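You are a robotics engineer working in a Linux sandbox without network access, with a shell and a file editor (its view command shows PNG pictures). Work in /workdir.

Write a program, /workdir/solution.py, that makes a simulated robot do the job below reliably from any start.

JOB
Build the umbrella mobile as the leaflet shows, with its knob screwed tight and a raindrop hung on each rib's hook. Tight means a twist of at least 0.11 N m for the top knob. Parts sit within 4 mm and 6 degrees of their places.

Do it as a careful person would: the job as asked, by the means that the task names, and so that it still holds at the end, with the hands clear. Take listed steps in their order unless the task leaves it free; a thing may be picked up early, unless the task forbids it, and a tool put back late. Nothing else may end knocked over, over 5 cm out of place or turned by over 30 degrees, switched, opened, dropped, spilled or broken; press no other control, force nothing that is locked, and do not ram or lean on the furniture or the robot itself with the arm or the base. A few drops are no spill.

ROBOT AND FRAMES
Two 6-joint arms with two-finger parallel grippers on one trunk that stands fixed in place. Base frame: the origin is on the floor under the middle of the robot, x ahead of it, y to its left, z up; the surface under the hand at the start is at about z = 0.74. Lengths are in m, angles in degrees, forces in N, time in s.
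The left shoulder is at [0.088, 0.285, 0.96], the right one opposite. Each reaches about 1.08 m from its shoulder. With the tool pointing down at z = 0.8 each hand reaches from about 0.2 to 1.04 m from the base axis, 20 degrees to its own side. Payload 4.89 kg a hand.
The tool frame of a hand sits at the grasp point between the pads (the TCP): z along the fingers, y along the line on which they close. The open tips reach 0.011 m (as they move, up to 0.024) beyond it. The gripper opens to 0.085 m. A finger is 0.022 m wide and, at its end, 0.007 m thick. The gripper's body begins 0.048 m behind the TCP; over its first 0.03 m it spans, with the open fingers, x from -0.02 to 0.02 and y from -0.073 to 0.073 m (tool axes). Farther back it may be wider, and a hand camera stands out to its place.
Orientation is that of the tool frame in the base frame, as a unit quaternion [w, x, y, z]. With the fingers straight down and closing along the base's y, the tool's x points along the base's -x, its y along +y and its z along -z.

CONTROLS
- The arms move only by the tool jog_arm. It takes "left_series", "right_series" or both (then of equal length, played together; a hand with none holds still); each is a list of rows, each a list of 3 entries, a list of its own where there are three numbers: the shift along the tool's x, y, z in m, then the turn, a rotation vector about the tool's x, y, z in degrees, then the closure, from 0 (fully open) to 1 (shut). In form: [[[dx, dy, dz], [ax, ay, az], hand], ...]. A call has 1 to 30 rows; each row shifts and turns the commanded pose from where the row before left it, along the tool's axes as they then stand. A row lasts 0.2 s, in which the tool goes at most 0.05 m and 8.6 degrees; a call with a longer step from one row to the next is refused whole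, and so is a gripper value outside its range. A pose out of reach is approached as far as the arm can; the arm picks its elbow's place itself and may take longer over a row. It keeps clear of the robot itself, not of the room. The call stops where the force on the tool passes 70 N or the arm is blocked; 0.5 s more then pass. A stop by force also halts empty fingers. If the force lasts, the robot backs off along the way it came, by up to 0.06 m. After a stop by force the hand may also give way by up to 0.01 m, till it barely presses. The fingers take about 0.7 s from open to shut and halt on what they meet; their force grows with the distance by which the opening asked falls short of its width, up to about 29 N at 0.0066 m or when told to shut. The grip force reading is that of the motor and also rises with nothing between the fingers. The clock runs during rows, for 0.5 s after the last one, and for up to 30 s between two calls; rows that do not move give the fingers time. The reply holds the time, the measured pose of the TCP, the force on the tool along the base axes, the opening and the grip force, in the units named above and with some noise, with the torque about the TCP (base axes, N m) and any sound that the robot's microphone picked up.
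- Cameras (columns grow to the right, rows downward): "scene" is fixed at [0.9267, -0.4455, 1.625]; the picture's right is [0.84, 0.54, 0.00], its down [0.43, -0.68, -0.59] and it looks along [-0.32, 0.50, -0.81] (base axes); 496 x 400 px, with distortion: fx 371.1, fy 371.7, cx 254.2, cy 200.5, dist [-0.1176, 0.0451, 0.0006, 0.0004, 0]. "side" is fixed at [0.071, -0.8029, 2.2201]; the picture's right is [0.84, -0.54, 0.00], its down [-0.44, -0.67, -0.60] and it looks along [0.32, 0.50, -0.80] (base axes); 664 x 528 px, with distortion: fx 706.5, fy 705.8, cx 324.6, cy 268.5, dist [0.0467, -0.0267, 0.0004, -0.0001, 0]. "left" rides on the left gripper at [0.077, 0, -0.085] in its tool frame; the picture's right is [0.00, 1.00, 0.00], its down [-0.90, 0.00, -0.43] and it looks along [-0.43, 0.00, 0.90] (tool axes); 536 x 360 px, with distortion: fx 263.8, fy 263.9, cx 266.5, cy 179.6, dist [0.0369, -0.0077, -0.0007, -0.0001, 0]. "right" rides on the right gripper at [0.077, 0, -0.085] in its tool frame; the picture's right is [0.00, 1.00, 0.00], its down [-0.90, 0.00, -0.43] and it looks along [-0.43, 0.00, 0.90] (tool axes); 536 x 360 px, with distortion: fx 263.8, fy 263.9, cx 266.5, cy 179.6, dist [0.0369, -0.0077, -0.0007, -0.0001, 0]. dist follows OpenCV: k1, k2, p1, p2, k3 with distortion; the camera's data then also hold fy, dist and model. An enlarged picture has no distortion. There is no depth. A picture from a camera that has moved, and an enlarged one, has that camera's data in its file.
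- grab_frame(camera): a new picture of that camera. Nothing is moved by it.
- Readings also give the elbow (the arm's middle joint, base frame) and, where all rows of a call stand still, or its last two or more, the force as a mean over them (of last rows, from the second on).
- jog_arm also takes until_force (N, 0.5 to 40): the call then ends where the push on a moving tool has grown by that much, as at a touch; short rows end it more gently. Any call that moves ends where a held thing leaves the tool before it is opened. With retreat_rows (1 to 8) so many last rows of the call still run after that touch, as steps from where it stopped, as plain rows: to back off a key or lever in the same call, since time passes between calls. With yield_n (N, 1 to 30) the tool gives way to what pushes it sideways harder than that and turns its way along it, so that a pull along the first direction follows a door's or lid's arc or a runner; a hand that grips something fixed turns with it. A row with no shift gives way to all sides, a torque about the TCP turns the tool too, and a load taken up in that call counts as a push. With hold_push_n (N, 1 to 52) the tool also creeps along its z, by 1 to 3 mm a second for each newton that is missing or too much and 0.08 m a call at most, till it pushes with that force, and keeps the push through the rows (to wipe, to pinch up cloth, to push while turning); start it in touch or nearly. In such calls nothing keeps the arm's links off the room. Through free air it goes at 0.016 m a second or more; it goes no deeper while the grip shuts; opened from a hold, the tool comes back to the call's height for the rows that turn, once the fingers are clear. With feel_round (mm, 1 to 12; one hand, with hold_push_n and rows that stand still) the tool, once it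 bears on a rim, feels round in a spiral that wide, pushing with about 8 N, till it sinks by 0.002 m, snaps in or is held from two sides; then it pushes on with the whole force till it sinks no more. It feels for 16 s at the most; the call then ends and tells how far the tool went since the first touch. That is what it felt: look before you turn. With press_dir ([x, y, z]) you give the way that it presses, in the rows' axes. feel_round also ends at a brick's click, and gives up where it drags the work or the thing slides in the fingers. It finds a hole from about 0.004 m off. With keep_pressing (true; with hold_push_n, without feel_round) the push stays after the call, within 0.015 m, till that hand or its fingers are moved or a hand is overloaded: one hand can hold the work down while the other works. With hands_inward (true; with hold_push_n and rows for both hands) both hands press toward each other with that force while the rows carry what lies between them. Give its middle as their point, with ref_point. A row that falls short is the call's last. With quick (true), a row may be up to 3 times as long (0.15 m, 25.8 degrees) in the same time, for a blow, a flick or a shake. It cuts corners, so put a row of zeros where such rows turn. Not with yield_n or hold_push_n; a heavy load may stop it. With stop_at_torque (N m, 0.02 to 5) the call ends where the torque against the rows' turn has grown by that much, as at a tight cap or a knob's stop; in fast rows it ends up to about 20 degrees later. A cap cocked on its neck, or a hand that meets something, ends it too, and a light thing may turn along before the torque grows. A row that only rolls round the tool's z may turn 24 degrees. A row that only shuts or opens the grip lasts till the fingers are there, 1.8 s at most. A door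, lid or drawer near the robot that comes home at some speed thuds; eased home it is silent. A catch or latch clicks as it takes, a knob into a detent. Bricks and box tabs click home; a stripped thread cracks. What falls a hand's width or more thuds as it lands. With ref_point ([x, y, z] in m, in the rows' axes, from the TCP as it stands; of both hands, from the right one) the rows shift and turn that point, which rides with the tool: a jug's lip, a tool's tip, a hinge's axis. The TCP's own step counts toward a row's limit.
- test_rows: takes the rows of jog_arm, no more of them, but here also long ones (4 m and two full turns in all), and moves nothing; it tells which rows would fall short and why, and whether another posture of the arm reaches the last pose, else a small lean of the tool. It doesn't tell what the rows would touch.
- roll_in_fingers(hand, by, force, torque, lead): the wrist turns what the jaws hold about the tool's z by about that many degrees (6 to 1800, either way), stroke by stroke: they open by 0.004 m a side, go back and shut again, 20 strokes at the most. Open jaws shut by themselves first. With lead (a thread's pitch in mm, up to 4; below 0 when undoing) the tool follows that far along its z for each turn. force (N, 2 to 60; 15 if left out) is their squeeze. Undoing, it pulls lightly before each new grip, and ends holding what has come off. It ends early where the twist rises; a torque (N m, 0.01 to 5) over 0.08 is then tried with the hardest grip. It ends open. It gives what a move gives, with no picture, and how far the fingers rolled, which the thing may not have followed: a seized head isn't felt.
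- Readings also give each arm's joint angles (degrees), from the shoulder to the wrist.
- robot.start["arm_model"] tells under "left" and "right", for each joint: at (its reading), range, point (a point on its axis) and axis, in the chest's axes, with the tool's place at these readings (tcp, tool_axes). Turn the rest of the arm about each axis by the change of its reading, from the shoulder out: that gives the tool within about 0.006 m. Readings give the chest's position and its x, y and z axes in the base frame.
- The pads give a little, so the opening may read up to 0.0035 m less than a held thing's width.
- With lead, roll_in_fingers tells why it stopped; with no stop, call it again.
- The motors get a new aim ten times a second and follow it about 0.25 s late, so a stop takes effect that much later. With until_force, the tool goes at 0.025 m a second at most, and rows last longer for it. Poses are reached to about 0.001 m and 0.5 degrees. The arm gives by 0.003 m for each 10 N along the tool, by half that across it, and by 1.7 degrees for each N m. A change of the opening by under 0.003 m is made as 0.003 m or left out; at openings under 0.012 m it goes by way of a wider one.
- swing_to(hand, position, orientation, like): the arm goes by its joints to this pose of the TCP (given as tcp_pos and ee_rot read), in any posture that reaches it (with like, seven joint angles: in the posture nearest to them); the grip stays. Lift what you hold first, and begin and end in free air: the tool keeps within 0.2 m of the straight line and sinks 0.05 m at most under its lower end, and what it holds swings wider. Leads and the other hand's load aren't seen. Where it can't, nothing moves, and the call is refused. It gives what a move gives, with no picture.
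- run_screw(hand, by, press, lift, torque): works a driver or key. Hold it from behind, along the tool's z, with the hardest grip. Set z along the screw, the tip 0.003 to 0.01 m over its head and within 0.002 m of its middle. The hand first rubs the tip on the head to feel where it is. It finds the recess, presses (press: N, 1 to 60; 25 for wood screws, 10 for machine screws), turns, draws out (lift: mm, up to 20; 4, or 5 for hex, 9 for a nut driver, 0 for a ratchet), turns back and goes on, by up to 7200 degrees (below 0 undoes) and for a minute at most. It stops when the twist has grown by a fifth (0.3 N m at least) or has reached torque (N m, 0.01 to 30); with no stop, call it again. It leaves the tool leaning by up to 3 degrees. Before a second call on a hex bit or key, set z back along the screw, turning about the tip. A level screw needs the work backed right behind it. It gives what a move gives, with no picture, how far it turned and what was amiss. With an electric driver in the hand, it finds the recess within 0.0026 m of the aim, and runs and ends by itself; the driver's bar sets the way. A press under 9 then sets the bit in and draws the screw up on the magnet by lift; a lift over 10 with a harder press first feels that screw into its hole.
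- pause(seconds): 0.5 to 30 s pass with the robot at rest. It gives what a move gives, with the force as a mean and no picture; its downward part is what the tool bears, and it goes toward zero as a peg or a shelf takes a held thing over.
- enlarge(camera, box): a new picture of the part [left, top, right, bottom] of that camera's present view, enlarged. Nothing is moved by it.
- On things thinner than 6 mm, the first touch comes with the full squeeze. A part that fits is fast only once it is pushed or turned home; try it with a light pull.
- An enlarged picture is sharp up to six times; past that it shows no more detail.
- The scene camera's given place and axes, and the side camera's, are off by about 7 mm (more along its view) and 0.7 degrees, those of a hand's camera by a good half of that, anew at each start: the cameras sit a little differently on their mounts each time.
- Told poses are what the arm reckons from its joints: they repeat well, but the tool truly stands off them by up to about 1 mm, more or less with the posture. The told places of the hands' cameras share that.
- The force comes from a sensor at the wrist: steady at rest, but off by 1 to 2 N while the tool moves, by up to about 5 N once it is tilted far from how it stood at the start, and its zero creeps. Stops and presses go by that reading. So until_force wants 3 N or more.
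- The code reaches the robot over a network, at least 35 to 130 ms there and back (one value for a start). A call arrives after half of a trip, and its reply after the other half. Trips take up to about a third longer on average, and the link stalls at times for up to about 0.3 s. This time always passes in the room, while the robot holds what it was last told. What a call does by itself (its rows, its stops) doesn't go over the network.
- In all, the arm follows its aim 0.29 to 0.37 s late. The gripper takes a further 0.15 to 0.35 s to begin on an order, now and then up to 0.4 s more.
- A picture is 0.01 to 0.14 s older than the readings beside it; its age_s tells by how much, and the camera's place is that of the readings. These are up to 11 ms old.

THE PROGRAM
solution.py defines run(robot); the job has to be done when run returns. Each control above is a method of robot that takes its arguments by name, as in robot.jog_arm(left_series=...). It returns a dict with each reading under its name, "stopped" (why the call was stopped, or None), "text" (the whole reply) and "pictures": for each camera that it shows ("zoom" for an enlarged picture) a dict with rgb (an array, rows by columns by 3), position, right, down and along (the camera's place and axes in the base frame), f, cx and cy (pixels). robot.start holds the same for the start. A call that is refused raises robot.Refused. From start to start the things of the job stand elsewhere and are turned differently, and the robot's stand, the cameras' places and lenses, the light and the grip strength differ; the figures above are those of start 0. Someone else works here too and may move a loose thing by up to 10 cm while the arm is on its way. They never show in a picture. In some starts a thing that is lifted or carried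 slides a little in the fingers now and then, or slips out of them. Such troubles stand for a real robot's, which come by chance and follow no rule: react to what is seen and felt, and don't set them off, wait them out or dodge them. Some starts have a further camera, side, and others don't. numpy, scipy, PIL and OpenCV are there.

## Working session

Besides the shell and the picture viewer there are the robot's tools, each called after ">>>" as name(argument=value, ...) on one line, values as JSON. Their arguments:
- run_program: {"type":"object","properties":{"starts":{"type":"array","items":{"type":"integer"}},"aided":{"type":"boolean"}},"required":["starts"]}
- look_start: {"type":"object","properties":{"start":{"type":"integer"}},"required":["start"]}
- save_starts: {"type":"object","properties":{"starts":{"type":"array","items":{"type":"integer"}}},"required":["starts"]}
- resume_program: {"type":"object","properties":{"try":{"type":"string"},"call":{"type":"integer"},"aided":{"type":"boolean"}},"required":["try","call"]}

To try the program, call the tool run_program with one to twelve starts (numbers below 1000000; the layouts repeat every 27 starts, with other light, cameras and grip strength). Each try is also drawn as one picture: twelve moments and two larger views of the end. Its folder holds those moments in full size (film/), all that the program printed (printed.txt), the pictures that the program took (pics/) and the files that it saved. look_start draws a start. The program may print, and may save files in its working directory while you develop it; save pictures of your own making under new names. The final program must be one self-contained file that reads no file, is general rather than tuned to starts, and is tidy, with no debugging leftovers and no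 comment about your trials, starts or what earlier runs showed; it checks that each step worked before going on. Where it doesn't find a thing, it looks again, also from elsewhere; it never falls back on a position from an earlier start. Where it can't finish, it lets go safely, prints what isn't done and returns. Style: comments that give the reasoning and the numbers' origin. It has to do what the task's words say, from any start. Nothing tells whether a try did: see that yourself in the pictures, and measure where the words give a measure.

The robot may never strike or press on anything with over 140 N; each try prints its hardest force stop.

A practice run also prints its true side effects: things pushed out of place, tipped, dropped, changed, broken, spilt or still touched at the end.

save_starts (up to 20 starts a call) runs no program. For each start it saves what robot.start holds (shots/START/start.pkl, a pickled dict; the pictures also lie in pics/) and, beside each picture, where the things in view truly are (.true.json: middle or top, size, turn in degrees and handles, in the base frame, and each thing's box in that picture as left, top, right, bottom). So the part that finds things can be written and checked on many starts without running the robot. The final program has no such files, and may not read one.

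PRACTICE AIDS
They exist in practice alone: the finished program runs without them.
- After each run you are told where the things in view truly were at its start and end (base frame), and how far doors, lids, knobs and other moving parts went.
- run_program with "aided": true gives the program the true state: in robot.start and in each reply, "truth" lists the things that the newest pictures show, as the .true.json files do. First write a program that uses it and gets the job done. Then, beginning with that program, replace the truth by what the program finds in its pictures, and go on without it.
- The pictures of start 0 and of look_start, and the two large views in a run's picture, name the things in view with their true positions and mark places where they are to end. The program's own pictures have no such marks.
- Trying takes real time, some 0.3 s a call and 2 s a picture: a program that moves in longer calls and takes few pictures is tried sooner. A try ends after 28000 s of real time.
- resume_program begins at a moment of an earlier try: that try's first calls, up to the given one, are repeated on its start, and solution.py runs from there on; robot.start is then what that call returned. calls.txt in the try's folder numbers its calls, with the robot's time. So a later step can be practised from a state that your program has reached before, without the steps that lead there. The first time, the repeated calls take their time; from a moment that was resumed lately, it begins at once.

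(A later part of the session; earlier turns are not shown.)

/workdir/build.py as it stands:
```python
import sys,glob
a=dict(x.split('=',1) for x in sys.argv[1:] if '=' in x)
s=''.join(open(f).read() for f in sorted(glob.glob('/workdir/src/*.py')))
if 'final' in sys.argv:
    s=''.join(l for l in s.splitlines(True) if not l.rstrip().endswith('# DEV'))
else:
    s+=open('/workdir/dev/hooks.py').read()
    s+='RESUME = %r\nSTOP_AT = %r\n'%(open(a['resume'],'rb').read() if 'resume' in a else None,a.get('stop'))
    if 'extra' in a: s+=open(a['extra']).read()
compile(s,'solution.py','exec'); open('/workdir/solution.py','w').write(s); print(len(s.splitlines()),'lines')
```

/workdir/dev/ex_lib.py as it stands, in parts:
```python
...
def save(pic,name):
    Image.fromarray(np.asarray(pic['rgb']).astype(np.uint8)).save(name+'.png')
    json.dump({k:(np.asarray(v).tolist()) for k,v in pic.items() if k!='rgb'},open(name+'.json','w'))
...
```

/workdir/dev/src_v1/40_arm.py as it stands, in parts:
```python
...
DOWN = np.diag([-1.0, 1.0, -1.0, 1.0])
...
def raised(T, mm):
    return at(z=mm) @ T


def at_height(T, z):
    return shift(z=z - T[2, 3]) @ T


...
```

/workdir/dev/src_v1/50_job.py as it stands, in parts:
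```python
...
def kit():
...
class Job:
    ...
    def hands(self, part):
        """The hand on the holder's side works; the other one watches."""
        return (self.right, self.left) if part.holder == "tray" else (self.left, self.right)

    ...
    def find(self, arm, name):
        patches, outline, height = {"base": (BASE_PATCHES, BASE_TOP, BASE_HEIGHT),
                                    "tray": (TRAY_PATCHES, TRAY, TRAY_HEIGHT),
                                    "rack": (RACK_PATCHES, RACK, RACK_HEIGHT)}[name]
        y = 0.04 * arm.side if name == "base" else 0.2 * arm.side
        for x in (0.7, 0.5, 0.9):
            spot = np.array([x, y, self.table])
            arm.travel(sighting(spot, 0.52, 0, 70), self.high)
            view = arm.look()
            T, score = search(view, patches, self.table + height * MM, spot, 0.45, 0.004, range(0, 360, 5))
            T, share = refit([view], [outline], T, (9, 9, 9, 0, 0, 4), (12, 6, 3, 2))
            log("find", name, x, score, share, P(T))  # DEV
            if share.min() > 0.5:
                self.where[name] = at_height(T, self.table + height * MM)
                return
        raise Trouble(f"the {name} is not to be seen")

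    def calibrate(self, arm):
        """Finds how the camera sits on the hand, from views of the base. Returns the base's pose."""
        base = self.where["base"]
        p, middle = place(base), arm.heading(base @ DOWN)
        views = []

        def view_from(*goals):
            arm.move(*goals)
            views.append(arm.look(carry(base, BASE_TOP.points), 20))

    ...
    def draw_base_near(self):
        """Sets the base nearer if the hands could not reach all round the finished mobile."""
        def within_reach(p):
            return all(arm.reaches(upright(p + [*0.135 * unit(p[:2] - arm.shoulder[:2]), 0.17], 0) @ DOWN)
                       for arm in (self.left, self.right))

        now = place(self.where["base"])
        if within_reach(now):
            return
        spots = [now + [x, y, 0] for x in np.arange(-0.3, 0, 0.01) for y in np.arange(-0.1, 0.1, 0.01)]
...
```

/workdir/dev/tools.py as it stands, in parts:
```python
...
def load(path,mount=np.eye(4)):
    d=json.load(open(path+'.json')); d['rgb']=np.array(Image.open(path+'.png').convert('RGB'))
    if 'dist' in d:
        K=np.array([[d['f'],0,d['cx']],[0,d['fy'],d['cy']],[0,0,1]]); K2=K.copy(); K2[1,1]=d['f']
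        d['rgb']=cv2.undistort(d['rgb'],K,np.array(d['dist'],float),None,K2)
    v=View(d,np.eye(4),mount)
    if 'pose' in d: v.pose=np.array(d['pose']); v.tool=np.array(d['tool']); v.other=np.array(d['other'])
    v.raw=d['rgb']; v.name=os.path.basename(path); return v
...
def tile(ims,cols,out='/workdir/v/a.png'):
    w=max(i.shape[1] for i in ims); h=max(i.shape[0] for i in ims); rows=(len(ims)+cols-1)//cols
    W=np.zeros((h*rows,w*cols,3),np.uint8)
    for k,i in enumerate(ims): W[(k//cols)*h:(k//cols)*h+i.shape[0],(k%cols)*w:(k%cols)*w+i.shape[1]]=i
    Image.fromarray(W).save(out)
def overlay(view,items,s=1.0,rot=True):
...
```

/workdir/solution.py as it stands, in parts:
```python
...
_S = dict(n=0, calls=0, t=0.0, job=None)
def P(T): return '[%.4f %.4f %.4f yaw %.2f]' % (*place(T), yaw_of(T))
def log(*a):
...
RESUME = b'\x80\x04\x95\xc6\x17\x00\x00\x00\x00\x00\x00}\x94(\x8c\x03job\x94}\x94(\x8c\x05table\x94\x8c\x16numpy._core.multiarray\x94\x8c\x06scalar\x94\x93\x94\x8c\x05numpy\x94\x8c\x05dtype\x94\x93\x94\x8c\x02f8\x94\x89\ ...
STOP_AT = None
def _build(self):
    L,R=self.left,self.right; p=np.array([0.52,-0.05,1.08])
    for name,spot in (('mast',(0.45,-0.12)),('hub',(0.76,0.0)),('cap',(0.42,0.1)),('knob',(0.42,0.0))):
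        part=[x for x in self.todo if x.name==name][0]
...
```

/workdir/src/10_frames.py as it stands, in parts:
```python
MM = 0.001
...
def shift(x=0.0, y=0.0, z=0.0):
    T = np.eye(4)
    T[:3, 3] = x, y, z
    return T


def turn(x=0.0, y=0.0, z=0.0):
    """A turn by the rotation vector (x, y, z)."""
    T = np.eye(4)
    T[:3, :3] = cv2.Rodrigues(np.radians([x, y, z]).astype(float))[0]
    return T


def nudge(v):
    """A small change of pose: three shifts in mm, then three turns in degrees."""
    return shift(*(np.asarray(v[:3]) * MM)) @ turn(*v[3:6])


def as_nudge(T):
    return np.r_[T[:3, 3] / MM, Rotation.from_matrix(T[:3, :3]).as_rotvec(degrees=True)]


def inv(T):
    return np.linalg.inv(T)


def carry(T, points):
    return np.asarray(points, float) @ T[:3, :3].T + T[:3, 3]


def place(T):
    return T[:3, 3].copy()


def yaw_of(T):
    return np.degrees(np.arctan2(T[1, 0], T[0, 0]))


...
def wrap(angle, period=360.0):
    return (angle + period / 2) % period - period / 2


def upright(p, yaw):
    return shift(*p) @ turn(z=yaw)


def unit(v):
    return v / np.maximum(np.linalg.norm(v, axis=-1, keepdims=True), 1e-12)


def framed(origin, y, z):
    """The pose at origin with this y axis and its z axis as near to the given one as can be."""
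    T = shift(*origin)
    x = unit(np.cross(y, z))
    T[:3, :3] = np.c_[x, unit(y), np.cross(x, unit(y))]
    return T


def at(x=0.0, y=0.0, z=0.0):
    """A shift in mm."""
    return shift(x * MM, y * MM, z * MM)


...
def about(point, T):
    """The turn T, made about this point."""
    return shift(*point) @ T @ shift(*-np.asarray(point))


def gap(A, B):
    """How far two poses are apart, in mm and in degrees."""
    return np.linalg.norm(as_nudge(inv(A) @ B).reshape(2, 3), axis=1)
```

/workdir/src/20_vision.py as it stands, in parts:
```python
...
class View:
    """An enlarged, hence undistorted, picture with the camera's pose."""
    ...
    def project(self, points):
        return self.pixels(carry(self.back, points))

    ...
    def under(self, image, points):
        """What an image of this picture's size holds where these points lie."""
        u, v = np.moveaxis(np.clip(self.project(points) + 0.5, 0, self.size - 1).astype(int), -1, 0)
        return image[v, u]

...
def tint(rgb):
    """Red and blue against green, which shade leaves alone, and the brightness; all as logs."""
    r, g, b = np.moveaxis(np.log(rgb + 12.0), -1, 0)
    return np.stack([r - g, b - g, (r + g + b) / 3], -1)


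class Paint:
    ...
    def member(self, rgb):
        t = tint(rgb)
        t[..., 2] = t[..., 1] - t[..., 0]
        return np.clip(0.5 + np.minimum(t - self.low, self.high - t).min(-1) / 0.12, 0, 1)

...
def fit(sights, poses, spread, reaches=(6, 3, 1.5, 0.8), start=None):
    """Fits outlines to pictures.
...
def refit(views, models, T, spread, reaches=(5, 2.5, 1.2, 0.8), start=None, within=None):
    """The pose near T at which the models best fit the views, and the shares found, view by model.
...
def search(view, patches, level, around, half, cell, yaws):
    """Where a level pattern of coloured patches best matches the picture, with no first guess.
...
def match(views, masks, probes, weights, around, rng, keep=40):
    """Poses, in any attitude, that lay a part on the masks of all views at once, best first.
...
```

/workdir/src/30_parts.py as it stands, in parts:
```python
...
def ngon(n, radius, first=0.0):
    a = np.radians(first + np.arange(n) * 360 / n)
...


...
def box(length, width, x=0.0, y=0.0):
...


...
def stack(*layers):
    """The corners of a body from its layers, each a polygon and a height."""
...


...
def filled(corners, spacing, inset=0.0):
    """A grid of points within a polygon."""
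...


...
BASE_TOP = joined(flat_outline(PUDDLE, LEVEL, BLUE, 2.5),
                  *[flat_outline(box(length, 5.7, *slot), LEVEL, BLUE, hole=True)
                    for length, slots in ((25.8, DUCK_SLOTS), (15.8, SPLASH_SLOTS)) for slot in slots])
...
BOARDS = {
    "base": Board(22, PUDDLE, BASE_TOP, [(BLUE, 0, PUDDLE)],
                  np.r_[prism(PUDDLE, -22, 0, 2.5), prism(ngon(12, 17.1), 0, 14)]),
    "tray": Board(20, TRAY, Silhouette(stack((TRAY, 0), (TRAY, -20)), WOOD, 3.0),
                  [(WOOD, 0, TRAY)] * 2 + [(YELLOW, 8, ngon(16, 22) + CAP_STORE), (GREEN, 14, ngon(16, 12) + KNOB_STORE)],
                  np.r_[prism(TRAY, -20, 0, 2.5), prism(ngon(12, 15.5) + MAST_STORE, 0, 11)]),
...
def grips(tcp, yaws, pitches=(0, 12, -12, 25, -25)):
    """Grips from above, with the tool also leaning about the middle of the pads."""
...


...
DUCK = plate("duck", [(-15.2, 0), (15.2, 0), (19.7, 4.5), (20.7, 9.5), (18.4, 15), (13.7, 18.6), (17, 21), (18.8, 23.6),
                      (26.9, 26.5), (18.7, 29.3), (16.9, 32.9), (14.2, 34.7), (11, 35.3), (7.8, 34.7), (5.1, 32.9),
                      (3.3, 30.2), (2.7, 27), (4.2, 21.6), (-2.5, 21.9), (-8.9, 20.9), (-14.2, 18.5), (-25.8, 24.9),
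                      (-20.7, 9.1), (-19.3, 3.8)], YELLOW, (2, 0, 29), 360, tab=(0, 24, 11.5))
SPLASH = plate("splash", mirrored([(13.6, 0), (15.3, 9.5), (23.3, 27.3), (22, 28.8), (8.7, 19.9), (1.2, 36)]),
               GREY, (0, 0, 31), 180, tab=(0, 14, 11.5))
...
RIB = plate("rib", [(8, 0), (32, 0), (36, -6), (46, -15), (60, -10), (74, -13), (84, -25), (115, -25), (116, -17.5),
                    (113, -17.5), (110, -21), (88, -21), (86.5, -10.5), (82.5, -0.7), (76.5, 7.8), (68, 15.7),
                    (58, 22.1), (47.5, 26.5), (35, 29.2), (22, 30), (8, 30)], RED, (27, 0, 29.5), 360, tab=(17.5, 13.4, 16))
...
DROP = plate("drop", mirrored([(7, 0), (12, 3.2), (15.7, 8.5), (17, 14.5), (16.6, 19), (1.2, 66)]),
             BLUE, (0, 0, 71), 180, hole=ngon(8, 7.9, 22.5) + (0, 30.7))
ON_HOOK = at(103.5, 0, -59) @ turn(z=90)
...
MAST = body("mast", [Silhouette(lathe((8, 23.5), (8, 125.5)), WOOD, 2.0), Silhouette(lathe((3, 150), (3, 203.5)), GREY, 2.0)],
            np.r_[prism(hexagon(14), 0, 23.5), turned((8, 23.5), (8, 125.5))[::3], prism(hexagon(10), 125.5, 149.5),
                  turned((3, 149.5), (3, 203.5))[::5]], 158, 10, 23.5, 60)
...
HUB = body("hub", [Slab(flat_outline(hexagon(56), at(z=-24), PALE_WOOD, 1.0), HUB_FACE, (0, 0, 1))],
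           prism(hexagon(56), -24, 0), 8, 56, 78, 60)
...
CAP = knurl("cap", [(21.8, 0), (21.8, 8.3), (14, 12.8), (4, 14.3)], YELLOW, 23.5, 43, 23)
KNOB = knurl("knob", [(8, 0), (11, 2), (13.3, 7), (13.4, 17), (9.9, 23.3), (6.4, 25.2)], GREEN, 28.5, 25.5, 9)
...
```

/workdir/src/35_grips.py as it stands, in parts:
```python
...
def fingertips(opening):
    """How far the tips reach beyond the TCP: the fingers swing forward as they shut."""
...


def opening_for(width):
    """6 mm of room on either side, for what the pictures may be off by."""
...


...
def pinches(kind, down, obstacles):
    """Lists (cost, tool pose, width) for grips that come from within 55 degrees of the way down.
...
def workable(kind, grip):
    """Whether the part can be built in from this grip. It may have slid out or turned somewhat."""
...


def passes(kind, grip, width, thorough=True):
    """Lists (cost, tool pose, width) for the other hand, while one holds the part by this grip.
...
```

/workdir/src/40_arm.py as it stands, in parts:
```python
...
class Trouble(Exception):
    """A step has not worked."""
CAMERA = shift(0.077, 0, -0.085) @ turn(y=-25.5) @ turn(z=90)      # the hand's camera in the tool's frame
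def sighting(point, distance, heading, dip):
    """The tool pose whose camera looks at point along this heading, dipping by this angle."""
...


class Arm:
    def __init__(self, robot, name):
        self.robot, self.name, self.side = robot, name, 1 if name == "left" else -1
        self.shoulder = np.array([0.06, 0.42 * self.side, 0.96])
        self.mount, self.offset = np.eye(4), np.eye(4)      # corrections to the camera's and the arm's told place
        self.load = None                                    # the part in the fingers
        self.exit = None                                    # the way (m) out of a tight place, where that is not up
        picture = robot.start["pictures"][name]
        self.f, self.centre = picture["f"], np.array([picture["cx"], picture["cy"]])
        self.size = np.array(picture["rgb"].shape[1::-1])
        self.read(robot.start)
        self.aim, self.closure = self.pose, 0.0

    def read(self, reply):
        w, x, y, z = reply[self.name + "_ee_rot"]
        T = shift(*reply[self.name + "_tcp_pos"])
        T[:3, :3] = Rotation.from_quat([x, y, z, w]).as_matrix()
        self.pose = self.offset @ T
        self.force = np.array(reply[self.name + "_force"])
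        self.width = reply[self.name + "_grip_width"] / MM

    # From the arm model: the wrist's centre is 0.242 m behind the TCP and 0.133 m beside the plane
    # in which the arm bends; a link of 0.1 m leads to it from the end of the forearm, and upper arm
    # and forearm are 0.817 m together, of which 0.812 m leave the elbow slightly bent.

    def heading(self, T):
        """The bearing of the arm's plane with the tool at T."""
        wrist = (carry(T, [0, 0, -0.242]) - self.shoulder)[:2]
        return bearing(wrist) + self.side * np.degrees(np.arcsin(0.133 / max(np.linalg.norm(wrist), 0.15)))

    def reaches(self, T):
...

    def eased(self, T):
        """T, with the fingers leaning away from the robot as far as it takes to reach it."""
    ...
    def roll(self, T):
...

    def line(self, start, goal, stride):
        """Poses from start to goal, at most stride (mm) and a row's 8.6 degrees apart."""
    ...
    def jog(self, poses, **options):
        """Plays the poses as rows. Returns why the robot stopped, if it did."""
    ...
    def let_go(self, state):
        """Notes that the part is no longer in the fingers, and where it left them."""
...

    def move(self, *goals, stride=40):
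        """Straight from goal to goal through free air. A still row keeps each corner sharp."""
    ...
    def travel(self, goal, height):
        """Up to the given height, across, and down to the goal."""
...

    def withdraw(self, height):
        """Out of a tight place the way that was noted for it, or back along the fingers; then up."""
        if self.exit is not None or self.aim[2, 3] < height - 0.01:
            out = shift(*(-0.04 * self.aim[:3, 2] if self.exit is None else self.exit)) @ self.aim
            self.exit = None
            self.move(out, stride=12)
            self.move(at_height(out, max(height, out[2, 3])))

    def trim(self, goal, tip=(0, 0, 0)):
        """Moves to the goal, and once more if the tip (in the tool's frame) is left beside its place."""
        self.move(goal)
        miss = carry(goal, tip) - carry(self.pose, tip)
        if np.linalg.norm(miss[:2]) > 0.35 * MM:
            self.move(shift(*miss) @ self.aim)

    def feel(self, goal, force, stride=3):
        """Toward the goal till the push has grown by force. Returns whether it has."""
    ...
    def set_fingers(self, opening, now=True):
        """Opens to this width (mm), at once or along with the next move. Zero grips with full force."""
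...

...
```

```bash
cd /workdir; rm src/50_job.py; python3 - <<'E'
p='/workdir/src/40_arm.py'; s=open(p).read()
a=s.index('    def withdraw('); b=s.index('    def trim(')
s=s[:a]+'''    def withdraw(self, height):
        """Slowly out of a tight place, by the way noted for it or else straight up; then to this height."""
        steps, self.exit = self.exit or [(0, 0, 0.035)] * int(self.aim[2, 3] < height - 0.04), None
        if steps:
            self.move(*[shift(*step) @ self.aim for step in np.cumsum(steps, axis=0)], stride=10)
        if self.aim[2, 3] < height - 0.01:
            self.move(at_height(self.aim, height))

'''+s[b:]
s=s.replace("# the way (m) out of a tight place, where that is not up","# the steps (m) that lead out of a tight place")
open(p,'w').write(s)
E
cat > src/50_bench.py <<'E'


# ---------------------------------------------------------------------------
# The bench: what stands where, and the looking that tells it.
# ---------------------------------------------------------------------------

TABLE = 0.74
TRAVEL = 0.335      # over the table: a drop, 71 mm below the TCP, then clears the knob by 3 cm


class Bench:
    def __init__(self, robot):
        self.robot = robot
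        self.left, self.right = self.arms = Arm(robot, "left"), Arm(robot, "right")
        self.table = TABLE
        self.parts = kit()
        self.rng = np.random.default_rng(0)
        # The boards' poses, and "top": the base's frame as the mast leans and turns in its socket.
        self.where = {}

    @property
    def high(self):
        return self.table + TRAVEL

    def other(self, arm):
        return self.right if arm is self.left else self.left

    def built(self, kind):
        return [part for part in self.parts if part.kind is kind and part.state in ("placed", "built")]

    def site(self, part):
        return self.where[part.frame] @ part.site

    def store(self, part):
        return self.where[part.holder] @ part.store

    def standing(self):
        """The parts whose places are known, with their poses."""
        return [(part, self.store(part) if part.state == "stored" else self.site(part))
                for part in self.parts if part.state in ("stored", "placed", "built")]

    def furniture(self):
        """Points all over the boards and the parts that stand on them."""
        return np.concatenate([carry(self.where[name], board.solid) for name, board in BOARDS.items()]
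                              + [carry(pose, part.kind.solid) for part, pose in self.standing()])

    def obstacles(self, point):
        """Furniture and table round a point. Beyond 6 cm only wide parts of the hand matter, and fewer points do."""
        table = stack((filled(box(500, 500), 2.5), 0)) * MM + [*point[:2], self.table]
        points = np.r_[self.furniture(), table]
        distance = np.linalg.norm(points - point, axis=1)
        return points[(self.rng.random(len(points)) * distance ** 2 < 0.06 ** 2) & (distance < 0.3)]

    # -- Places for the hands -------------------------------------------------

    def free(self, arm, T):
        """Whether the arm can hold this pose clear of the trunk, the wall on the left and the other hand."""
        x, y, _ = carry(T, [(0, 0, 0), (0, 0, -0.242), place(CAMERA)]).T
        return (arm.reaches(T) and abs(arm.roll(T)) < 165 and x.min() > 0.24 and y.max() < 0.48
                and np.min(arm.side * (y - self.other(arm).pose[1, 3])) > 0.15)

    def park(self, arm):
        arm.travel(upright([0.42, 0.42 * arm.side, self.high], 0) @ DOWN, self.high)

    def watch(self, arm):
        """To the post from which this hand sees both the mobile and what the other one holds over it."""
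        arm.travel(sighting(place(at_height(self.where["base"], self.high - 0.06)), 0.4, -80 * arm.side, 30), self.high)

    def vantages(self, arm, point, dip):
        """The poses, all round a point and at about the height of travel, from which the hand can look at it."""
        distance = max((self.high + 0.075 - point[2]) / np.sin(np.radians(dip)), 0.25)
        poses = [sighting(point, distance, heading, dip) for heading in range(-150, 151, 15)]
        return [T for T in poses if self.free(arm, T)]

    # -- The boards -----------------------------------------------------------

    def note(self, name, T):
        if name == "base":
            self.where["top"] = T @ inv(self.where["base"]) @ self.where["top"] if "top" in self.where else T
        self.where[name] = T

    def find(self, arm, name):
        """Seeks a board in wide pictures: over the middle of the table, then nearer, then farther."""
        board, known = BOARDS[name], self.where.get(name)
        level = self.table + board.height * MM
        # Tray and rack are told from their half-turned selves by their contents, which dwindle.
        yaws = range(0, 360, 5) if known is None or name == "base" else yaw_of(known) + np.arange(-40, 41, 5)
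        for x in (0.7, 0.5, 0.9):
            spot = np.array([x, (0.04 if name == "base" else 0.2) * arm.side, self.table])
            arm.travel(sighting(spot, 0.52, 0, 70), self.high)
            view = arm.look()
            T, _ = search(view, board.patches, level, spot, 0.45, 0.004, yaws)
            T, share = refit([view], [board.outline], T, (9, 9, 9, 0, 0, 4), (12, 6, 3, 2))
            log("find", name, x, share, P(T))  # DEV
            if share.min() > 0.4:
                if known is None or np.any(gap(known, at_height(T, level)) > (4, 2)):
                    self.note(name, at_height(T, level))
                return
        raise Trouble(f"the {name} is not to be seen")

    def follow(self, arm, name):
        """Measures a board's place again from where the hand is, just before it is needed."""
        outline, T = BOARDS[name].outline, self.where[name]
        new, share = refit([arm.look(carry(T, outline.points))], [outline], T, (5, 5, 0.5, 0, 0, 3), (8, 4, 2, 1))
        log("follow", name, as_nudge(inv(T) @ new), share)  # DEV
        # From this near, 40 % or more of the base's outline is in view, and 20 % or more of the others'.
        if share.min() < (0.25 if name == "base" else 0.14):
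            self.moved(arm, name)
        self.note(name, at_height(new, T[2, 3]))

    def moved(self, arm, name):
        arm.withdraw(self.high)
        self.find(arm, name)
        raise Trouble(f"the {name} was not where it had been")

    def calibrate(self, arm):
        """Finds how the camera sits on the hand, from views of the base. Returns the base's pose."""
        base = self.where["base"]
        p, middle = place(base), arm.heading(base @ DOWN)
        views = []

        def view_from(*goals):
            arm.move(*goals)
            views.append(arm.look(carry(base, BASE_TOP.points), 20))
            if refit(views[-1:], [BASE_TOP], base, (9, 9, 9, 1, 1, 3), (12, 8, 4, 2))[1].min() < 0.3:
                raise Trouble("the base was not where it had been")

        for aside in (-0.03, 0.13):
            view_from(upright(p + [-0.03, aside * arm.side, 0.3], middle) @ DOWN)
        low = [arm.eased(upright(p + [0, 0, 0.13], middle) @ DOWN) @ turn(z=a) for a in (0, 100, -100)]
        view_from(at_height(low[0], self.high), low[0])
        view_from(low[1])
        view_from(low[2])
        # The shut fingertips find the height of the base's top, beside the collar.
        arm.set_fingers(0, now=False)
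        spot = raised(upright(p + [-0.04, 0.02 * arm.side, 0], middle) @ DOWN, fingertips(0))
        arm.move(raised(spot, 60))
        arm.feel(raised(spot, 15), 6, 5)
        touched = arm.feel(raised(spot, -12), 4, 2)
        top = carry(arm.pose @ at(z=fingertips(0)), (0, 0, 0))[2]
        if not touched or abs(top - p[2]) > 9 * MM:
            raise Trouble("the base was not where it had been")
        base = at_height(base, top)
        arm.set_fingers(85, now=False)
        view_from(at_height(arm.aim, self.high), sighting(p, 0.44, -80 * arm.side, 40))

        # The three low views differ by a roll of the wrist alone and agree exactly. The others
        # are taken in other postures, and each may be off by a fraction of a millimetre.
        def poses(x):
            slack = [x[10:13], x[13:16], *np.zeros((3, 3)), x[16:19]]
            scale = np.diag([1 + x[19] / 100] * 3 + [1])
            return [inv(view.told @ nudge(x[:6])) @ at(*s) @ base @ nudge([*x[6:9], 0, 0, x[9]]) @ scale
                    for view, s in zip(views, slack)]

        x, shares = fit([(view, BASE_TOP) for view in views], poses,
                        [5, 5, 8, 0.6, 0.6, 0.6, 10, 10, 0.2, 3] + [0.3] * 9 + [0.3], (12, 8, 4, 2, 1, 1))
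        log("calibrate", arm.name, base[2, 3] * 1000 - 762, x[:10], shares)  # DEV
        if shares.min() < 0.35:
            raise Trouble("the views of the base do not agree")
        arm.mount = nudge(x[:6])
        return base @ nudge([*x[6:9], 0, 0, x[9]])

    # -- The mobile -----------------------------------------------------------

    def sight_top(self, arm):
        """Measures how the mast leans and is turned, by the uppermost parts that it carries.

        Its socket leaves it about a degree of lean and a few degrees of turn. Hub and cap are seen
        from straight above, by the hand that is to work on them; the ribs by both hands.
        """
        parts = self.built(RIB) if self.built(KNOB) else self.built(CAP) or self.built(HUB)
        top, models, sites = self.where["top"], [part.kind.models[0] for part in parts], [part.site for part in parts]
        points = np.concatenate([carry(top @ site, model.points) for model, site in zip(models, sites)])
        views = [hand.look(points, 12) for hand in (self.arms if len(parts) > 1 else [arm])]
        spread = (0, 0, 0.3, 1.2, 1.2, 0 if parts[0].kind is CAP else 3)
        new, shares = refit(views, models, top, spread, (7, 4, 2, 1, 0.6), within=sites)
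        log("top", as_nudge(inv(self.where["base"]) @ new), np.sort(shares.ravel())[::-1][:4])  # DEV
        if shares.max() < 0.25:
            self.moved(arm, "base")
        self.where["top"] = at_height(new, top[2, 3])

    def confirm(self, arm, part):
        """Looks whether the part shows where it should: from the watching hand's post, else from nearer."""
        site, model = self.site(part), part.kind.models[0]
        points = carry(site, model.points)
        middle = points.mean(0)

        def squareness(T):
            return abs(unit(middle - place(T @ CAMERA)) @ site[:3, 1]) if part.kind.flat else 1.0

        def shows(hand):
            # One picture cannot tell distance, so the outline may only shift and turn across the view.
            view = hand.look(points, 15)
            F = framed(middle, np.cross(middle - place(view.pose), (0, 0, 1)), middle - place(view.pose))
            new, share = refit([view], [model], F, (3, 3, 0, 0, 0, 3), within=[inv(F) @ site])
            log("confirm", part, hand.name, gap(F, new), share, squareness(hand.pose))  # DEV
            return share.min() > 0.3 and np.all(gap(F, new) < (3, 5))

        def nearer():
            for dip in (50, 40):
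                for T in sorted(self.vantages(arm, middle, dip), key=squareness)[:-5:-3]:
                    arm.travel(T, self.high)
                    yield arm

        watcher = self.other(arm)
        if not (squareness(watcher.pose) > 0.35 and shows(watcher) or any(map(shows, nearer()))):
            part.state, part.pose = "lost", site
            raise Trouble(f"the {part} does not show in its place")
        part.state = "built"

    # -- A part that has gone astray --------------------------------------------

    def unexplained(self, view, kind):
        """How much each pixel looks like this kind of part and unlike what is known to be there."""
        paint, tints = kind.models[0].paint, tint(view.rgb)
        like, ground = paint.member(view.rgb), np.zeros(view.size[::-1], int)
        for i, (name, board) in enumerate(BOARDS.items(), 1):
            ground[view.covered(carry(self.where[name], board.solid), 2.5)] = i
        alike, taken = np.zeros((2, *like.shape), bool)
        for part, pose in self.standing():
            covered = view.covered(carry(pose, part.kind.solid), 2)
            taken |= covered
            alike |= covered & (part.kind.models[0].paint is paint)
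        for i in np.unique(ground[~taken]):
            usual = np.median(tints[(ground == i) & ~taken], axis=0)
            like[ground == i] *= 1 - np.exp(-np.sum(((tints[ground == i] - usual) / (0.13, 0.13, 1.0)) ** 2, axis=1))
        # Over a known part of the same colour nothing can be told.
        return cv2.GaussianBlur(np.where(alike, 0.3 * like, like).astype(np.float32), (0, 0), 1.5)

    def recognise(self, part, views, spot):
        """The part's best pose near the spot in these views, and the share of its outline that shows."""
        kind = part.kind
        masks = [self.unexplained(view, kind) for view in views]
        # Places that show the colour in two views or more; up high only the mobile could hold anything.
        cells = np.moveaxis(np.mgrid[-0.16:0.16:0.004, -0.16:0.16:0.004, 0:0.24:0.004], 0, -1) + [*spot[:2], self.table]
        seen = np.array([view.under(mask, cells) * view.shows(view.project(cells)) for view, mask in zip(views, masks)])
        possible = (cells[..., 2] < self.table + 0.1) | (np.linalg.norm((cells - place(self.where["base"]))[..., :2], axis=-1) < 0.13)
        votes = ndimage.gaussian_filter((np.mean(seen * np.roll(seen, 1, axis=0), axis=0) + 2 * seen.prod(0)) * possible, 2)
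        peaks = (votes == ndimage.maximum_filter(votes, 9)) & (votes > max(0.02, 0.3 * votes.max()))
        on, off = kind.probes
        weights = np.r_[np.full(len(on), 1 / len(on)), np.full(len(off), -0.5 / max(len(off), 1))]
        guesses = sorted((guess for peak in cells[peaks][np.argsort(-votes[peaks])[:4]]
                          for guess in match(views, masks, np.r_[on, off], weights, peak, self.rng)), key=lambda g: -g[0])
        twins = [pose for other, pose in self.standing() if other.kind is kind]
        centred = shift(*kind.solid.mean(0))
        tried, best = [], (0.0, None)
        for T in [self.store(part), self.site(part)] + [T for _, T in guesses]:
            if len(tried) < 16 and not any(np.all(gap(U, T @ centred) < (4, 12)) for U in tried):
                tried.append(T @ centred)
                T, shares = refit(views, kind.models, T @ centred, (4, 4, 4, 8, 8, 8), within=[inv(centred)] * len(kind.models))
                T = T @ inv(centred)
                merit = shares.mean() * min(0.5 + np.mean([view.under(mask, carry(T, on)) for view, mask in zip(views, masks)]), 1.2)
                log("   guess", merit, shares.ravel(), as_nudge(T @ centred))  # DEV
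                if (merit > best[0] and carry(T, kind.solid)[:, 2].min() > self.table - 4 * MM
                        and not any(gap(twin @ centred, T @ centred)[0] < 6 for twin in twins)):
                    best = merit, T
        return best

    def look_round(self, spot, half):
        """Three views of a square (m) round the spot: from two sides as far apart as can be, and from above."""
        arm = self.left if spot[1] > 0 else self.right
        self.park(self.other(arm))
        low, steep = self.vantages(arm, spot, 52), self.vantages(arm, spot, 75)
        if not low or not steep:
            return []
        skip = max(len(low) - 10, 0) // 2
        views = []
        for T in (low[skip], steep[len(steep) // 2], low[-1 - skip]):
            arm.travel(T, self.high)
            views.append(arm.look(spot[None], half / MM))
        return views

    def locate(self, part):
        """Seeks a lost part, from where it was last known outward over the table."""
        last = carry(part.pose, part.kind.solid.mean(0))
        self.park(self.right)
        for name in ("base", "rack"):
            self.find(self.left, name)
        self.park(self.left)
        self.find(self.right, "tray")
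        spots = [np.array([last[0] + x, last[1] + y, self.table + 0.03]) for x in np.arange(-2, 3) * 0.2 for y in np.arange(-4, 5) * 0.2]
        for spot in sorted(spots, key=lambda spot: np.linalg.norm(spot - last)):
            views = self.look_round(spot, 0.13) if 0.25 < spot[0] < 0.9 and abs(spot[1]) < 0.55 else []
            merit, pose = self.recognise(part, views, spot) if views else (0, None)
            log("locate", part, spot, merit, None if pose is None else as_nudge(pose))  # DEV
            if merit > 0.2:
                # Enlarged pictures, centred on it, settle whether that is the part and just how it lies.
                spot = carry(pose, part.kind.solid.mean(0))
                views = self.look_round(spot, np.ptp(part.kind.solid, axis=0).max() / 2 + 0.025)
                merit, pose = self.recognise(part, views, spot) if views else (0, None)
                log("closer", part, spot, merit, None if pose is None else as_nudge(pose))  # DEV
                if merit > 0.25:
                    part.state, part.pose = "built" if self.is_home(part, pose) else "loose", pose
                    return
        raise Trouble(f"the {part} is not to be seen")

    def is_home(self, part, pose):
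        error, middle = inv(self.site(part)) @ pose, part.kind.solid.mean(0)
        askew = abs(wrap(yaw_of(error), part.kind.period)) * part.kind.flat
        return np.linalg.norm(carry(error, middle) - middle) < 3.2 * MM and error[2, 2] > np.cos(np.radians(5)) and askew < 5.5
E
cat > src/60_job.py <<'E'


# ---------------------------------------------------------------------------
# The job.
# ---------------------------------------------------------------------------

TRIES = 8
TIGHT = 0.17        # N m: half as much again as the job asks, for the noise in the wrist's reading


class Job(Bench):

    # -- Getting ready ----------------------------------------------------------

    def survey(self):
        self.find(self.right, "tray")
        self.find(self.left, "rack")
        self.find(self.left, "base")
        self.draw_base_near()
        self.right.shift_frame(np.eye(4))
        base = self.calibrate(self.left)
        self.note("base", base)
        self.watch(self.left)
        # The arms reckon their places about a millimetre apart; the right one is put in the left one's frame.
        apart = place(base) - place(self.calibrate(self.right))
        if np.linalg.norm(apart) > 5 * MM:
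            raise Trouble("the base was not where it had been")
        self.right.shift_frame(shift(*apart))
        self.table = base[2, 3] - BOARDS["base"].height * MM
        for name in ("tray", "rack"):
            self.note(name, at_height(self.where[name], self.table + BOARDS[name].height * MM))

    def draw_base_near(self):
        """Sets the base nearer if the hands could not reach all round the finished mobile."""
        def within_reach(p, spare=0.0):
            # The hands go up to 0.135 m from the mast at 0.17 m over the base, and need room to watch it.
            return abs(p[1]) + spare < 0.08 and all(
                arm.reaches(upright(p + [*(0.135 + spare) * unit(p[:2] - arm.shoulder[:2]), 0.17], 0) @ DOWN) for arm in self.arms)

        def leeway(p):
            rim = carry(shift(*p - now) @ self.where["base"], BASE_TOP.points)
            outside = [np.abs(carry(inv(self.where[name]), rim)[:, :2]) / MM - BOARDS[name].corners.max(0) for name in ("tray", "rack")]
            return np.linalg.norm(np.maximum(np.concatenate(outside), 0), axis=1).min()

        now = place(self.where["base"])
        if within_reach(now) or self.built(MAST):
            return
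        spots = [now + [x, y, 0] for x in np.arange(-0.3, 0.05, 0.01) for y in np.arange(-0.15, 0.15, 0.01)]
        spots = [p for p in spots if within_reach(p, 0.01) and leeway(p) > 6]
        spots = [p for p in spots if min(map(leeway, np.linspace(now, p, 6))) >= min(leeway(now), 6) - 1]
        if not spots:
            return
        goal = min(spots, key=lambda p: np.linalg.norm(p - now) / MM + 3 * max(0, 35 - leeway(p)))
        arm = self.left
        # The collar has twelve flats, 33 mm across; the fingertips stay 2 mm over the base's top.
        grip = min((at(z=25.5) @ turn(z=a) @ DOWN for a in range(15, 360, 30)),
                   key=lambda T: abs(arm.roll(self.where["base"] @ T)))
        arm.set_fingers(60, now=False)
        arm.travel(raised(self.where["base"] @ grip, 70), self.high)
        self.follow(arm, "base")
        grip, way = self.where["base"] @ grip, shift(*goal - place(self.where["base"]))
        arm.feel(grip, 6, 5)
        arm.set_fingers(0)
        log("collar", arm.width, place(way))  # DEV
        try:
            if abs(arm.width - 33) > 3:
                raise Trouble("the base's collar is not between the fingers")
            arm.move(raised(grip, 4), way @ raised(grip, 4), stride=12)
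            arm.feel(way @ raised(grip, -1), 6, 1.5)
        finally:
            arm.set_fingers(60)
        self.note("base", way @ self.where["base"])
        arm.move(raised(arm.aim, 90))
        self.follow(arm, "base")
        arm.withdraw(self.high)

    # -- Choosing a grip --------------------------------------------------------

    def awkwardness(self, arm, T, at_base):
        """Grows as the wrist nears its stop, and as knuckles or camera near the mast or the ribs."""
        posts = [(pose, 8) for part, pose in self.standing() if part.kind is MAST and part.state == "stored"]
        if self.built(MAST) and not at_base:
            posts.append((self.where["base"], 122 if self.built(RIB) else 32))
        cost = (arm.roll(T) / 165) ** 2 + 100 * (abs(arm.roll(T)) > 165) + 50 * (not arm.reaches(raised(T, 30)))
        for post, radius in posts:
            for x, y, size in ((0, 50, 25), (0, -50, 25), (77, 0, 32)):
                space = np.linalg.norm((place(T @ at(x, y)) - place(post))[:2]) / MM - size - radius
                cost += max(0, (40 - space) / 15) ** 2
        return cost

    def best_site(self, arm, part, grip):
        """Of the turns in which the part fits its site, the easiest from this grip: cost and site."""
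        sites = [part.site @ turn(z=a) for a in range(0, 360, part.kind.period)]
        # A rib is best held with the camera on the hub's side, where it keeps over the mobile.
        extra = 3 * (part.kind is RIB and grip[0, 0] > 0)
        return min(((extra + self.awkwardness(arm, self.where[part.frame] @ site @ grip, True), site) for site in sites),
                   key=lambda option: option[0])

    # -- Taking a part ----------------------------------------------------------

    def take(self, arm, part, pose, width, play):
        """Shuts the fingers on the part, which is at this pose, and checks them for its width."""
        opened = arm.width
        arm.set_fingers(0)
        log("gripped", part, arm.width, width, arm.force)  # DEV
        if not max(0.9 * width - 3.5, 2.5) < arm.width < 1.1 * width + 2:
            arm.set_fingers(opened)
            return False
        # The pads centre the part between them, and square a flat one to themselves.
        held = inv(arm.pose) @ pose
        if workable(part.kind, inv(held)):
            held = at(y=-carry(held, part.kind.solid.mean(0))[1] / MM) @ held
        if part.kind.flat and width < 6:
            pivot = np.array([0, 0, 0.015])
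            normal = held[:3, 1] * np.sign(held[1, 1])
            held = about(pivot, turn(*np.degrees(np.cross(normal, (0, 1, 0))))) @ held
            held[1, 3] = 0
        arm.load, part.state, part.pose, part.play = part, "held", held, play
        return True

    def pick(self, part):
        """Takes a part from its place in the tray or the rack, with the hand on that side."""
        arm, kind = self.right if part.holder == "tray" else self.left, part.kind
        self.watch(self.other(arm))
        # Only the mast is so tall that the tool may have to lean to reach it.
        grip = min((grip for grip in kind.grips if kind is MAST or grip[2, 2] < -0.999),
                   key=lambda grip: self.awkwardness(arm, self.store(part) @ grip, False)
                   + self.best_site(arm, part, grip)[0] + 200 * (1 + grip[2, 2]))
        arm.set_fingers(min(kind.width + 17, 85), now=False)
        arm.travel(raised(self.store(part) @ grip, 70), self.high)
        self.follow(arm, part.holder)
        store = self.store(part)
        arm.trim(raised(store @ grip, 45))
        blocked = arm.feel(shift(*place(arm.aim) - place(arm.pose)) @ store @ grip, 6, 5)
        if blocked or not self.take(arm, part, store, kind.width, (4, 0, 4, 0, 1 if kind is KNOB else 4, 0)):
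            part.state, part.pose = "lost", store
            raise Trouble(f"the {part} is not in its place in the {part.holder}")
        arm.withdraw(self.high)

    def gather(self, part):
        """Takes a part up however it lies, by the best pinch that the things round it allow."""
        kind, pose = part.kind, part.pose
        middle = carry(pose, kind.solid.mean(0))
        arm = self.left if middle[1] > 0 else self.right
        self.park(self.other(arm))

        def start(T):
            # The line of the fingers is clear; on it the hand begins above the mobile or well beside it.
            return T @ at(z=-min(250, 110 / max(np.hypot(T[0, 2], T[1, 2]), 0.1)))

        # A little chance in the costs makes a second try differ from a first that has failed.
        options = [(cost + self.rng.uniform(0, 0.3 * self.attempt) + (arm.roll(pose @ grip) / 165) ** 2, grip, width)
                   for cost, grip, width in pinches(kind, -pose[2, :3], carry(inv(pose), self.obstacles(middle)))
                   if self.free(arm, pose @ grip) and self.free(arm, start(pose @ grip))]
        part.state = "lost"
        if not options:
            raise Trouble(f"there is no room to grip the {part}")

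        def total(option):
            cost, grip, width = option
            if workable(kind, grip):
                return cost + min(self.best_site(arm, part, grip)[0], 10)
            return cost + 3 + min([cost for cost, _, _ in passes(kind, grip, width, thorough=False)], default=4)

        cost, grip, width = min(sorted(options, key=lambda option: option[0])[:40], key=total)
        log("gather", part, len(options), cost, width, as_nudge(grip), workable(kind, grip))  # DEV
        goal, opened = pose @ grip, opening_for(width)
        arm.set_fingers(opened, now=False)
        arm.travel(start(goal), self.high)
        arm.exit = [-0.06 * goal[:3, 2]]
        arm.trim(goal @ at(z=-40))
        # What the part lies on is felt for, and the tips then keep 0.5 mm over it as they swing shut.
        swing = fingertips(width) - fingertips(opened)
        beyond = 0 if workable(kind, grip) and kind.flat else swing + 2.5
        touched = arm.feel(shift(*place(arm.aim) - place(arm.pose)) @ goal @ at(z=beyond), 4, 1.5)
        short = swing - as_nudge(inv(goal) @ arm.pose)[2]
        log("reached", touched, short, arm.force)  # DEV
        if touched and short > 4:
            raise Trouble(f"the fingers met something on their way to the {part}")
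        if touched or beyond:
            arm.move(arm.aim @ at(z=-swing - 0.5 if touched else -swing))
        if not self.take(arm, part, pose, width, (4, 1, 3, 5, 6, 6)):
            raise Trouble(f"the fingers missed the {part}")
        from_mast = (middle - place(self.where["top"])) * (1, 1, 0)
        if not self.built(RIB) or np.linalg.norm(from_mast) > 0.15 or middle[2] > self.site(self.built(RIB)[0])[2, 3]:
            arm.exit = None
        elif middle[2] > self.table + 0.08:
            arm.exit = [(0, 0, 0.007), 0.035 * unit(from_mast)]             # off a hook
        else:
            arm.exit = [(0, 0, 0.014), place(start(goal)) - place(goal)]    # out from under the ribs
        arm.withdraw(self.high)

    def inspect(self, arm, part, toward):
        """Shows the part to the cameras, to see how it really sits in the fingers.

        The hand stands with its own camera over the mast, turned as near to the pose toward as
        leaves the part open to the watching hand: a plate's face, or the gap between the fingers.
        """
        watcher, kind = self.other(arm), part.kind
        self.watch(watcher)
        by_faces = kind.flat and arm.width < 6
        yaws = [-80 * watcher.side + 90 * by_faces + half + slant for half in (0, 180) for slant in (-20, 0, 20)]
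        over = place(at_height(self.where["base"], self.high))
        shows = [upright(over, yaw) @ DOWN @ at(-77) for yaw in yaws]
        arm.travel(min(shows, key=lambda T: abs(arm.roll(T) - arm.roll(toward)) + 999 * (abs(arm.roll(T)) > 165)), self.high)
        tool, points = arm.pose @ at(z=15), carry(arm.pose @ part.pose, kind.solid)
        views = [watcher.look(points, 25)] + ([] if by_faces else [arm.look(points, 15)])
        play = np.array(part.play) * (1, 0, 1, 0, 1, 0) if by_faces else np.maximum(part.play, (0, 0.3, 0, 0.5, 0, 0))

        def best_of(starts):
            fits = [refit(views, kind.models, tool, play, (6, 3, 1.5, 0.8), start, [at(z=-15) @ part.pose] * len(kind.models))
                    for start in starts]
            return max(fits, key=lambda fit: fit[1].mean())

        # A part that slides does so between the pads: mostly downward, and it may swing as it goes.
        new, shares = best_of([(0, 0, z, 0, 0, 0) for z in (0, 6, 12)])
        if shares.max() < 0.45:
            new, shares = best_of([(x, 0, z, 0, pitch, 0) for x in (0, -8, 8) for z in range(-6, 25, 6) for pitch in range(-30, 31, 15)])
        log("inspect", part, as_nudge(inv(tool) @ new), shares.ravel())  # DEV
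        if shares.max() < 0.2:
            self.put_down(arm)
            raise Trouble(f"the {part} cannot be made out in the fingers")
        part.pose = at(z=15) @ inv(tool) @ new @ at(z=-15) @ part.pose

    def hand_over(self, giver, part):
        """Passes the part to the other hand, in a grip that is nearer to the one it is built in from."""
        taker, kind, held = self.other(giver), part.kind, part.pose
        middle, options = carry(held, kind.solid.mean(0)), []
        for cost, grip, width in passes(kind, inv(held), giver.width):
            # The tools form a V, each leaning toward its own shoulder, in the clear before the robot.
            z = (held @ grip)[:3, 2]
            vee = framed(middle, giver.side * (z - (0, 0, 1)), -(z + (0, 0, 1)))
            cost += min(self.best_site(taker, part, grip)[0], 10) if workable(kind, grip) else 10
            for swing in (0, -25, 25):
                T = upright([0.5, 0, self.high + 0.02], swing) @ inv(vee)
                poses = (giver, T), (taker, T @ held @ grip), (taker, T @ held @ grip @ at(z=-90))
                if all(arm.reaches(pose) and abs(arm.roll(pose)) < 160 for arm, pose in poses):
                    options.append((cost + abs(swing) / 25 + self.rng.uniform(0, 0.5 * self.attempt), T, grip, width))
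        if not options:
            self.put_down(giver)
            raise Trouble(f"the other hand cannot get at the {part}")
        cost, T, grip, width = min(options, key=lambda option: option[0])
        log("pass", part, len(options), cost, width, as_nudge(grip), giver.roll(T), taker.roll(T @ held @ grip))  # DEV
        taker.set_fingers(opening_for(width), now=False)
        self.park(taker)
        giver.travel(T, self.high)
        pose = giver.pose @ held
        taker.travel(pose @ grip @ at(z=-90), self.high)
        taker.exit = [-0.09 * (pose @ grip)[:3, 2]]
        taker.trim(pose @ grip @ at(z=-50))
        if taker.feel(pose @ grip, 4) or not self.take(taker, part, pose, width, (4, 1, 3, 3, 6, 3)):
            raise Trouble(f"the other hand missed the {part}")
        giver.load = None
        giver.set_fingers(giver.width + 10)
        giver.move(giver.aim @ at(z=-90), stride=15)
        taker.exit = None
        self.park(giver)

    def put_down(self, arm):
        """Lays what the hand holds on the emptiest piece of the table, to be sought and gripped anew."""
        furniture = self.furniture()[::20, :2]
        spots = [(x, y * arm.side) for x in np.arange(0.4, 0.6, 0.03) for y in np.arange(-0.05, 0.35, 0.03)]
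        spot = max(spots, key=lambda spot: min(np.linalg.norm(furniture - spot, axis=1).min(), 0.12) + 0.1 * spot[0])
        self.park(self.other(arm))
        length = carry(arm.load.pose, arm.load.kind.solid)[:, 2].max()
        goal = upright([*spot, self.table + max(length, 0.025)], 0) @ DOWN
        arm.travel(raised(goal, 45), self.high)
        arm.feel(raised(goal, -10), 4)
        arm.let_go("lost")
        arm.set_fingers(min(arm.width + 30, 85))
        arm.withdraw(self.high)

    # -- Building it in ---------------------------------------------------------

    def seat(self, arm, part, site):
        """Lowers the part by feel till it is home. Where it meets the rim, it tries round about."""
        kind, goal = part.kind, site @ inv(part.pose)
        # The openings are bevelled and about 1.7 mm wider than what goes in, so steps of 1.1 mm find them.
        ring = [(x, y, 0, 0, 0, 0) for x, y in ((1.1, 0), (-1.1, 0), (0, 1.1), (0, -1.1))]
        tries = [np.zeros(6)] + ring
        if self.attempt:
            tries += [(0, 0, 0, 0, 0, a) for a in (8, -8, 16, -16, 23, -23, 30) if kind in (MAST, HUB)]
            tries += [(x, y, 0, 0, 0, 0) for x, y in ngon(8, 2.2)]
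        # The knob comes to rest on the first turn of the thread, about 5 mm short of its seat.
        home, height = 7 if kind is KNOB else 3, kind.depth + 18
        for offset in tries:
            aim = site @ nudge(offset) @ inv(part.pose)
            arm.trim(raised(aim, height), place(part.pose))
            for force in (6, 12):
                touched = arm.feel(at_height(arm.aim, goal[2, 3] - 7 * MM), force)
                short = (arm.pose[2, 3] - goal[2, 3]) / MM
                log("felt", part, force, offset, touched, as_nudge(inv(goal) @ arm.pose)[:3] * (1, 1, -1), arm.force)  # DEV
                if not 2.2 < short < kind.depth / 2 or kind is KNOB:
                    break
            if not touched or short < -4.5 or short > kind.depth + 4:
                break
            if short < home:
                return
            height = min(short + 8, kind.depth + 3)
            arm.move(raised(arm.aim, height - short))
        raise Trouble(f"the {part} did not go home")

    def insert(self, arm, part):
        kind, grip = part.kind, inv(part.pose)
        site = self.best_site(arm, part, grip)[1]
        if part.frame == "top" and kind is not HUB:
            self.sight_top(arm)
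            arm.move(at_height(self.where["top"] @ site @ grip, self.high))
        else:
            arm.travel(raised(self.where["base"] @ site @ grip, kind.depth + 36), self.high)
            self.follow(arm, "base")
        site = self.where[part.frame] @ site
        self.seat(arm, part, site)
        # The knob stays in the fingers for turning if they are in line with its axis.
        if kind is not KNOB or np.any(np.abs(as_nudge(inv(DOWN) @ grip)[:2]) > 2) or grip[2, 2] > -0.997:
            arm.let_go("placed")
            arm.set_fingers(kind.width + 10)
            arm.withdraw(self.high)

    def hang(self, arm, part):
        """Threads the drop's hole over the hook's lip from outside, and sets it down on the hook."""
        grip = inv(part.pose)
        site = self.best_site(arm, part, grip)[1]
        rib = self.site(part) @ inv(ON_HOOK)
        out = rib[:3, 0] * 22 * MM
        # Lifted by 7 mm, the hole clears the lip by 3 mm or more all round.
        arm.travel(shift(*out) @ raised(self.where["top"] @ site @ grip, 75), self.high)
        arm.feel(raised(arm.aim, -68), 4, 5)
        views = [hand.look(carry(rib, RIB.solid)) for hand in self.arms]
        new, shares = refit(views, RIB.models, rib, (2, 2, 2, 0.5, 2, 3))
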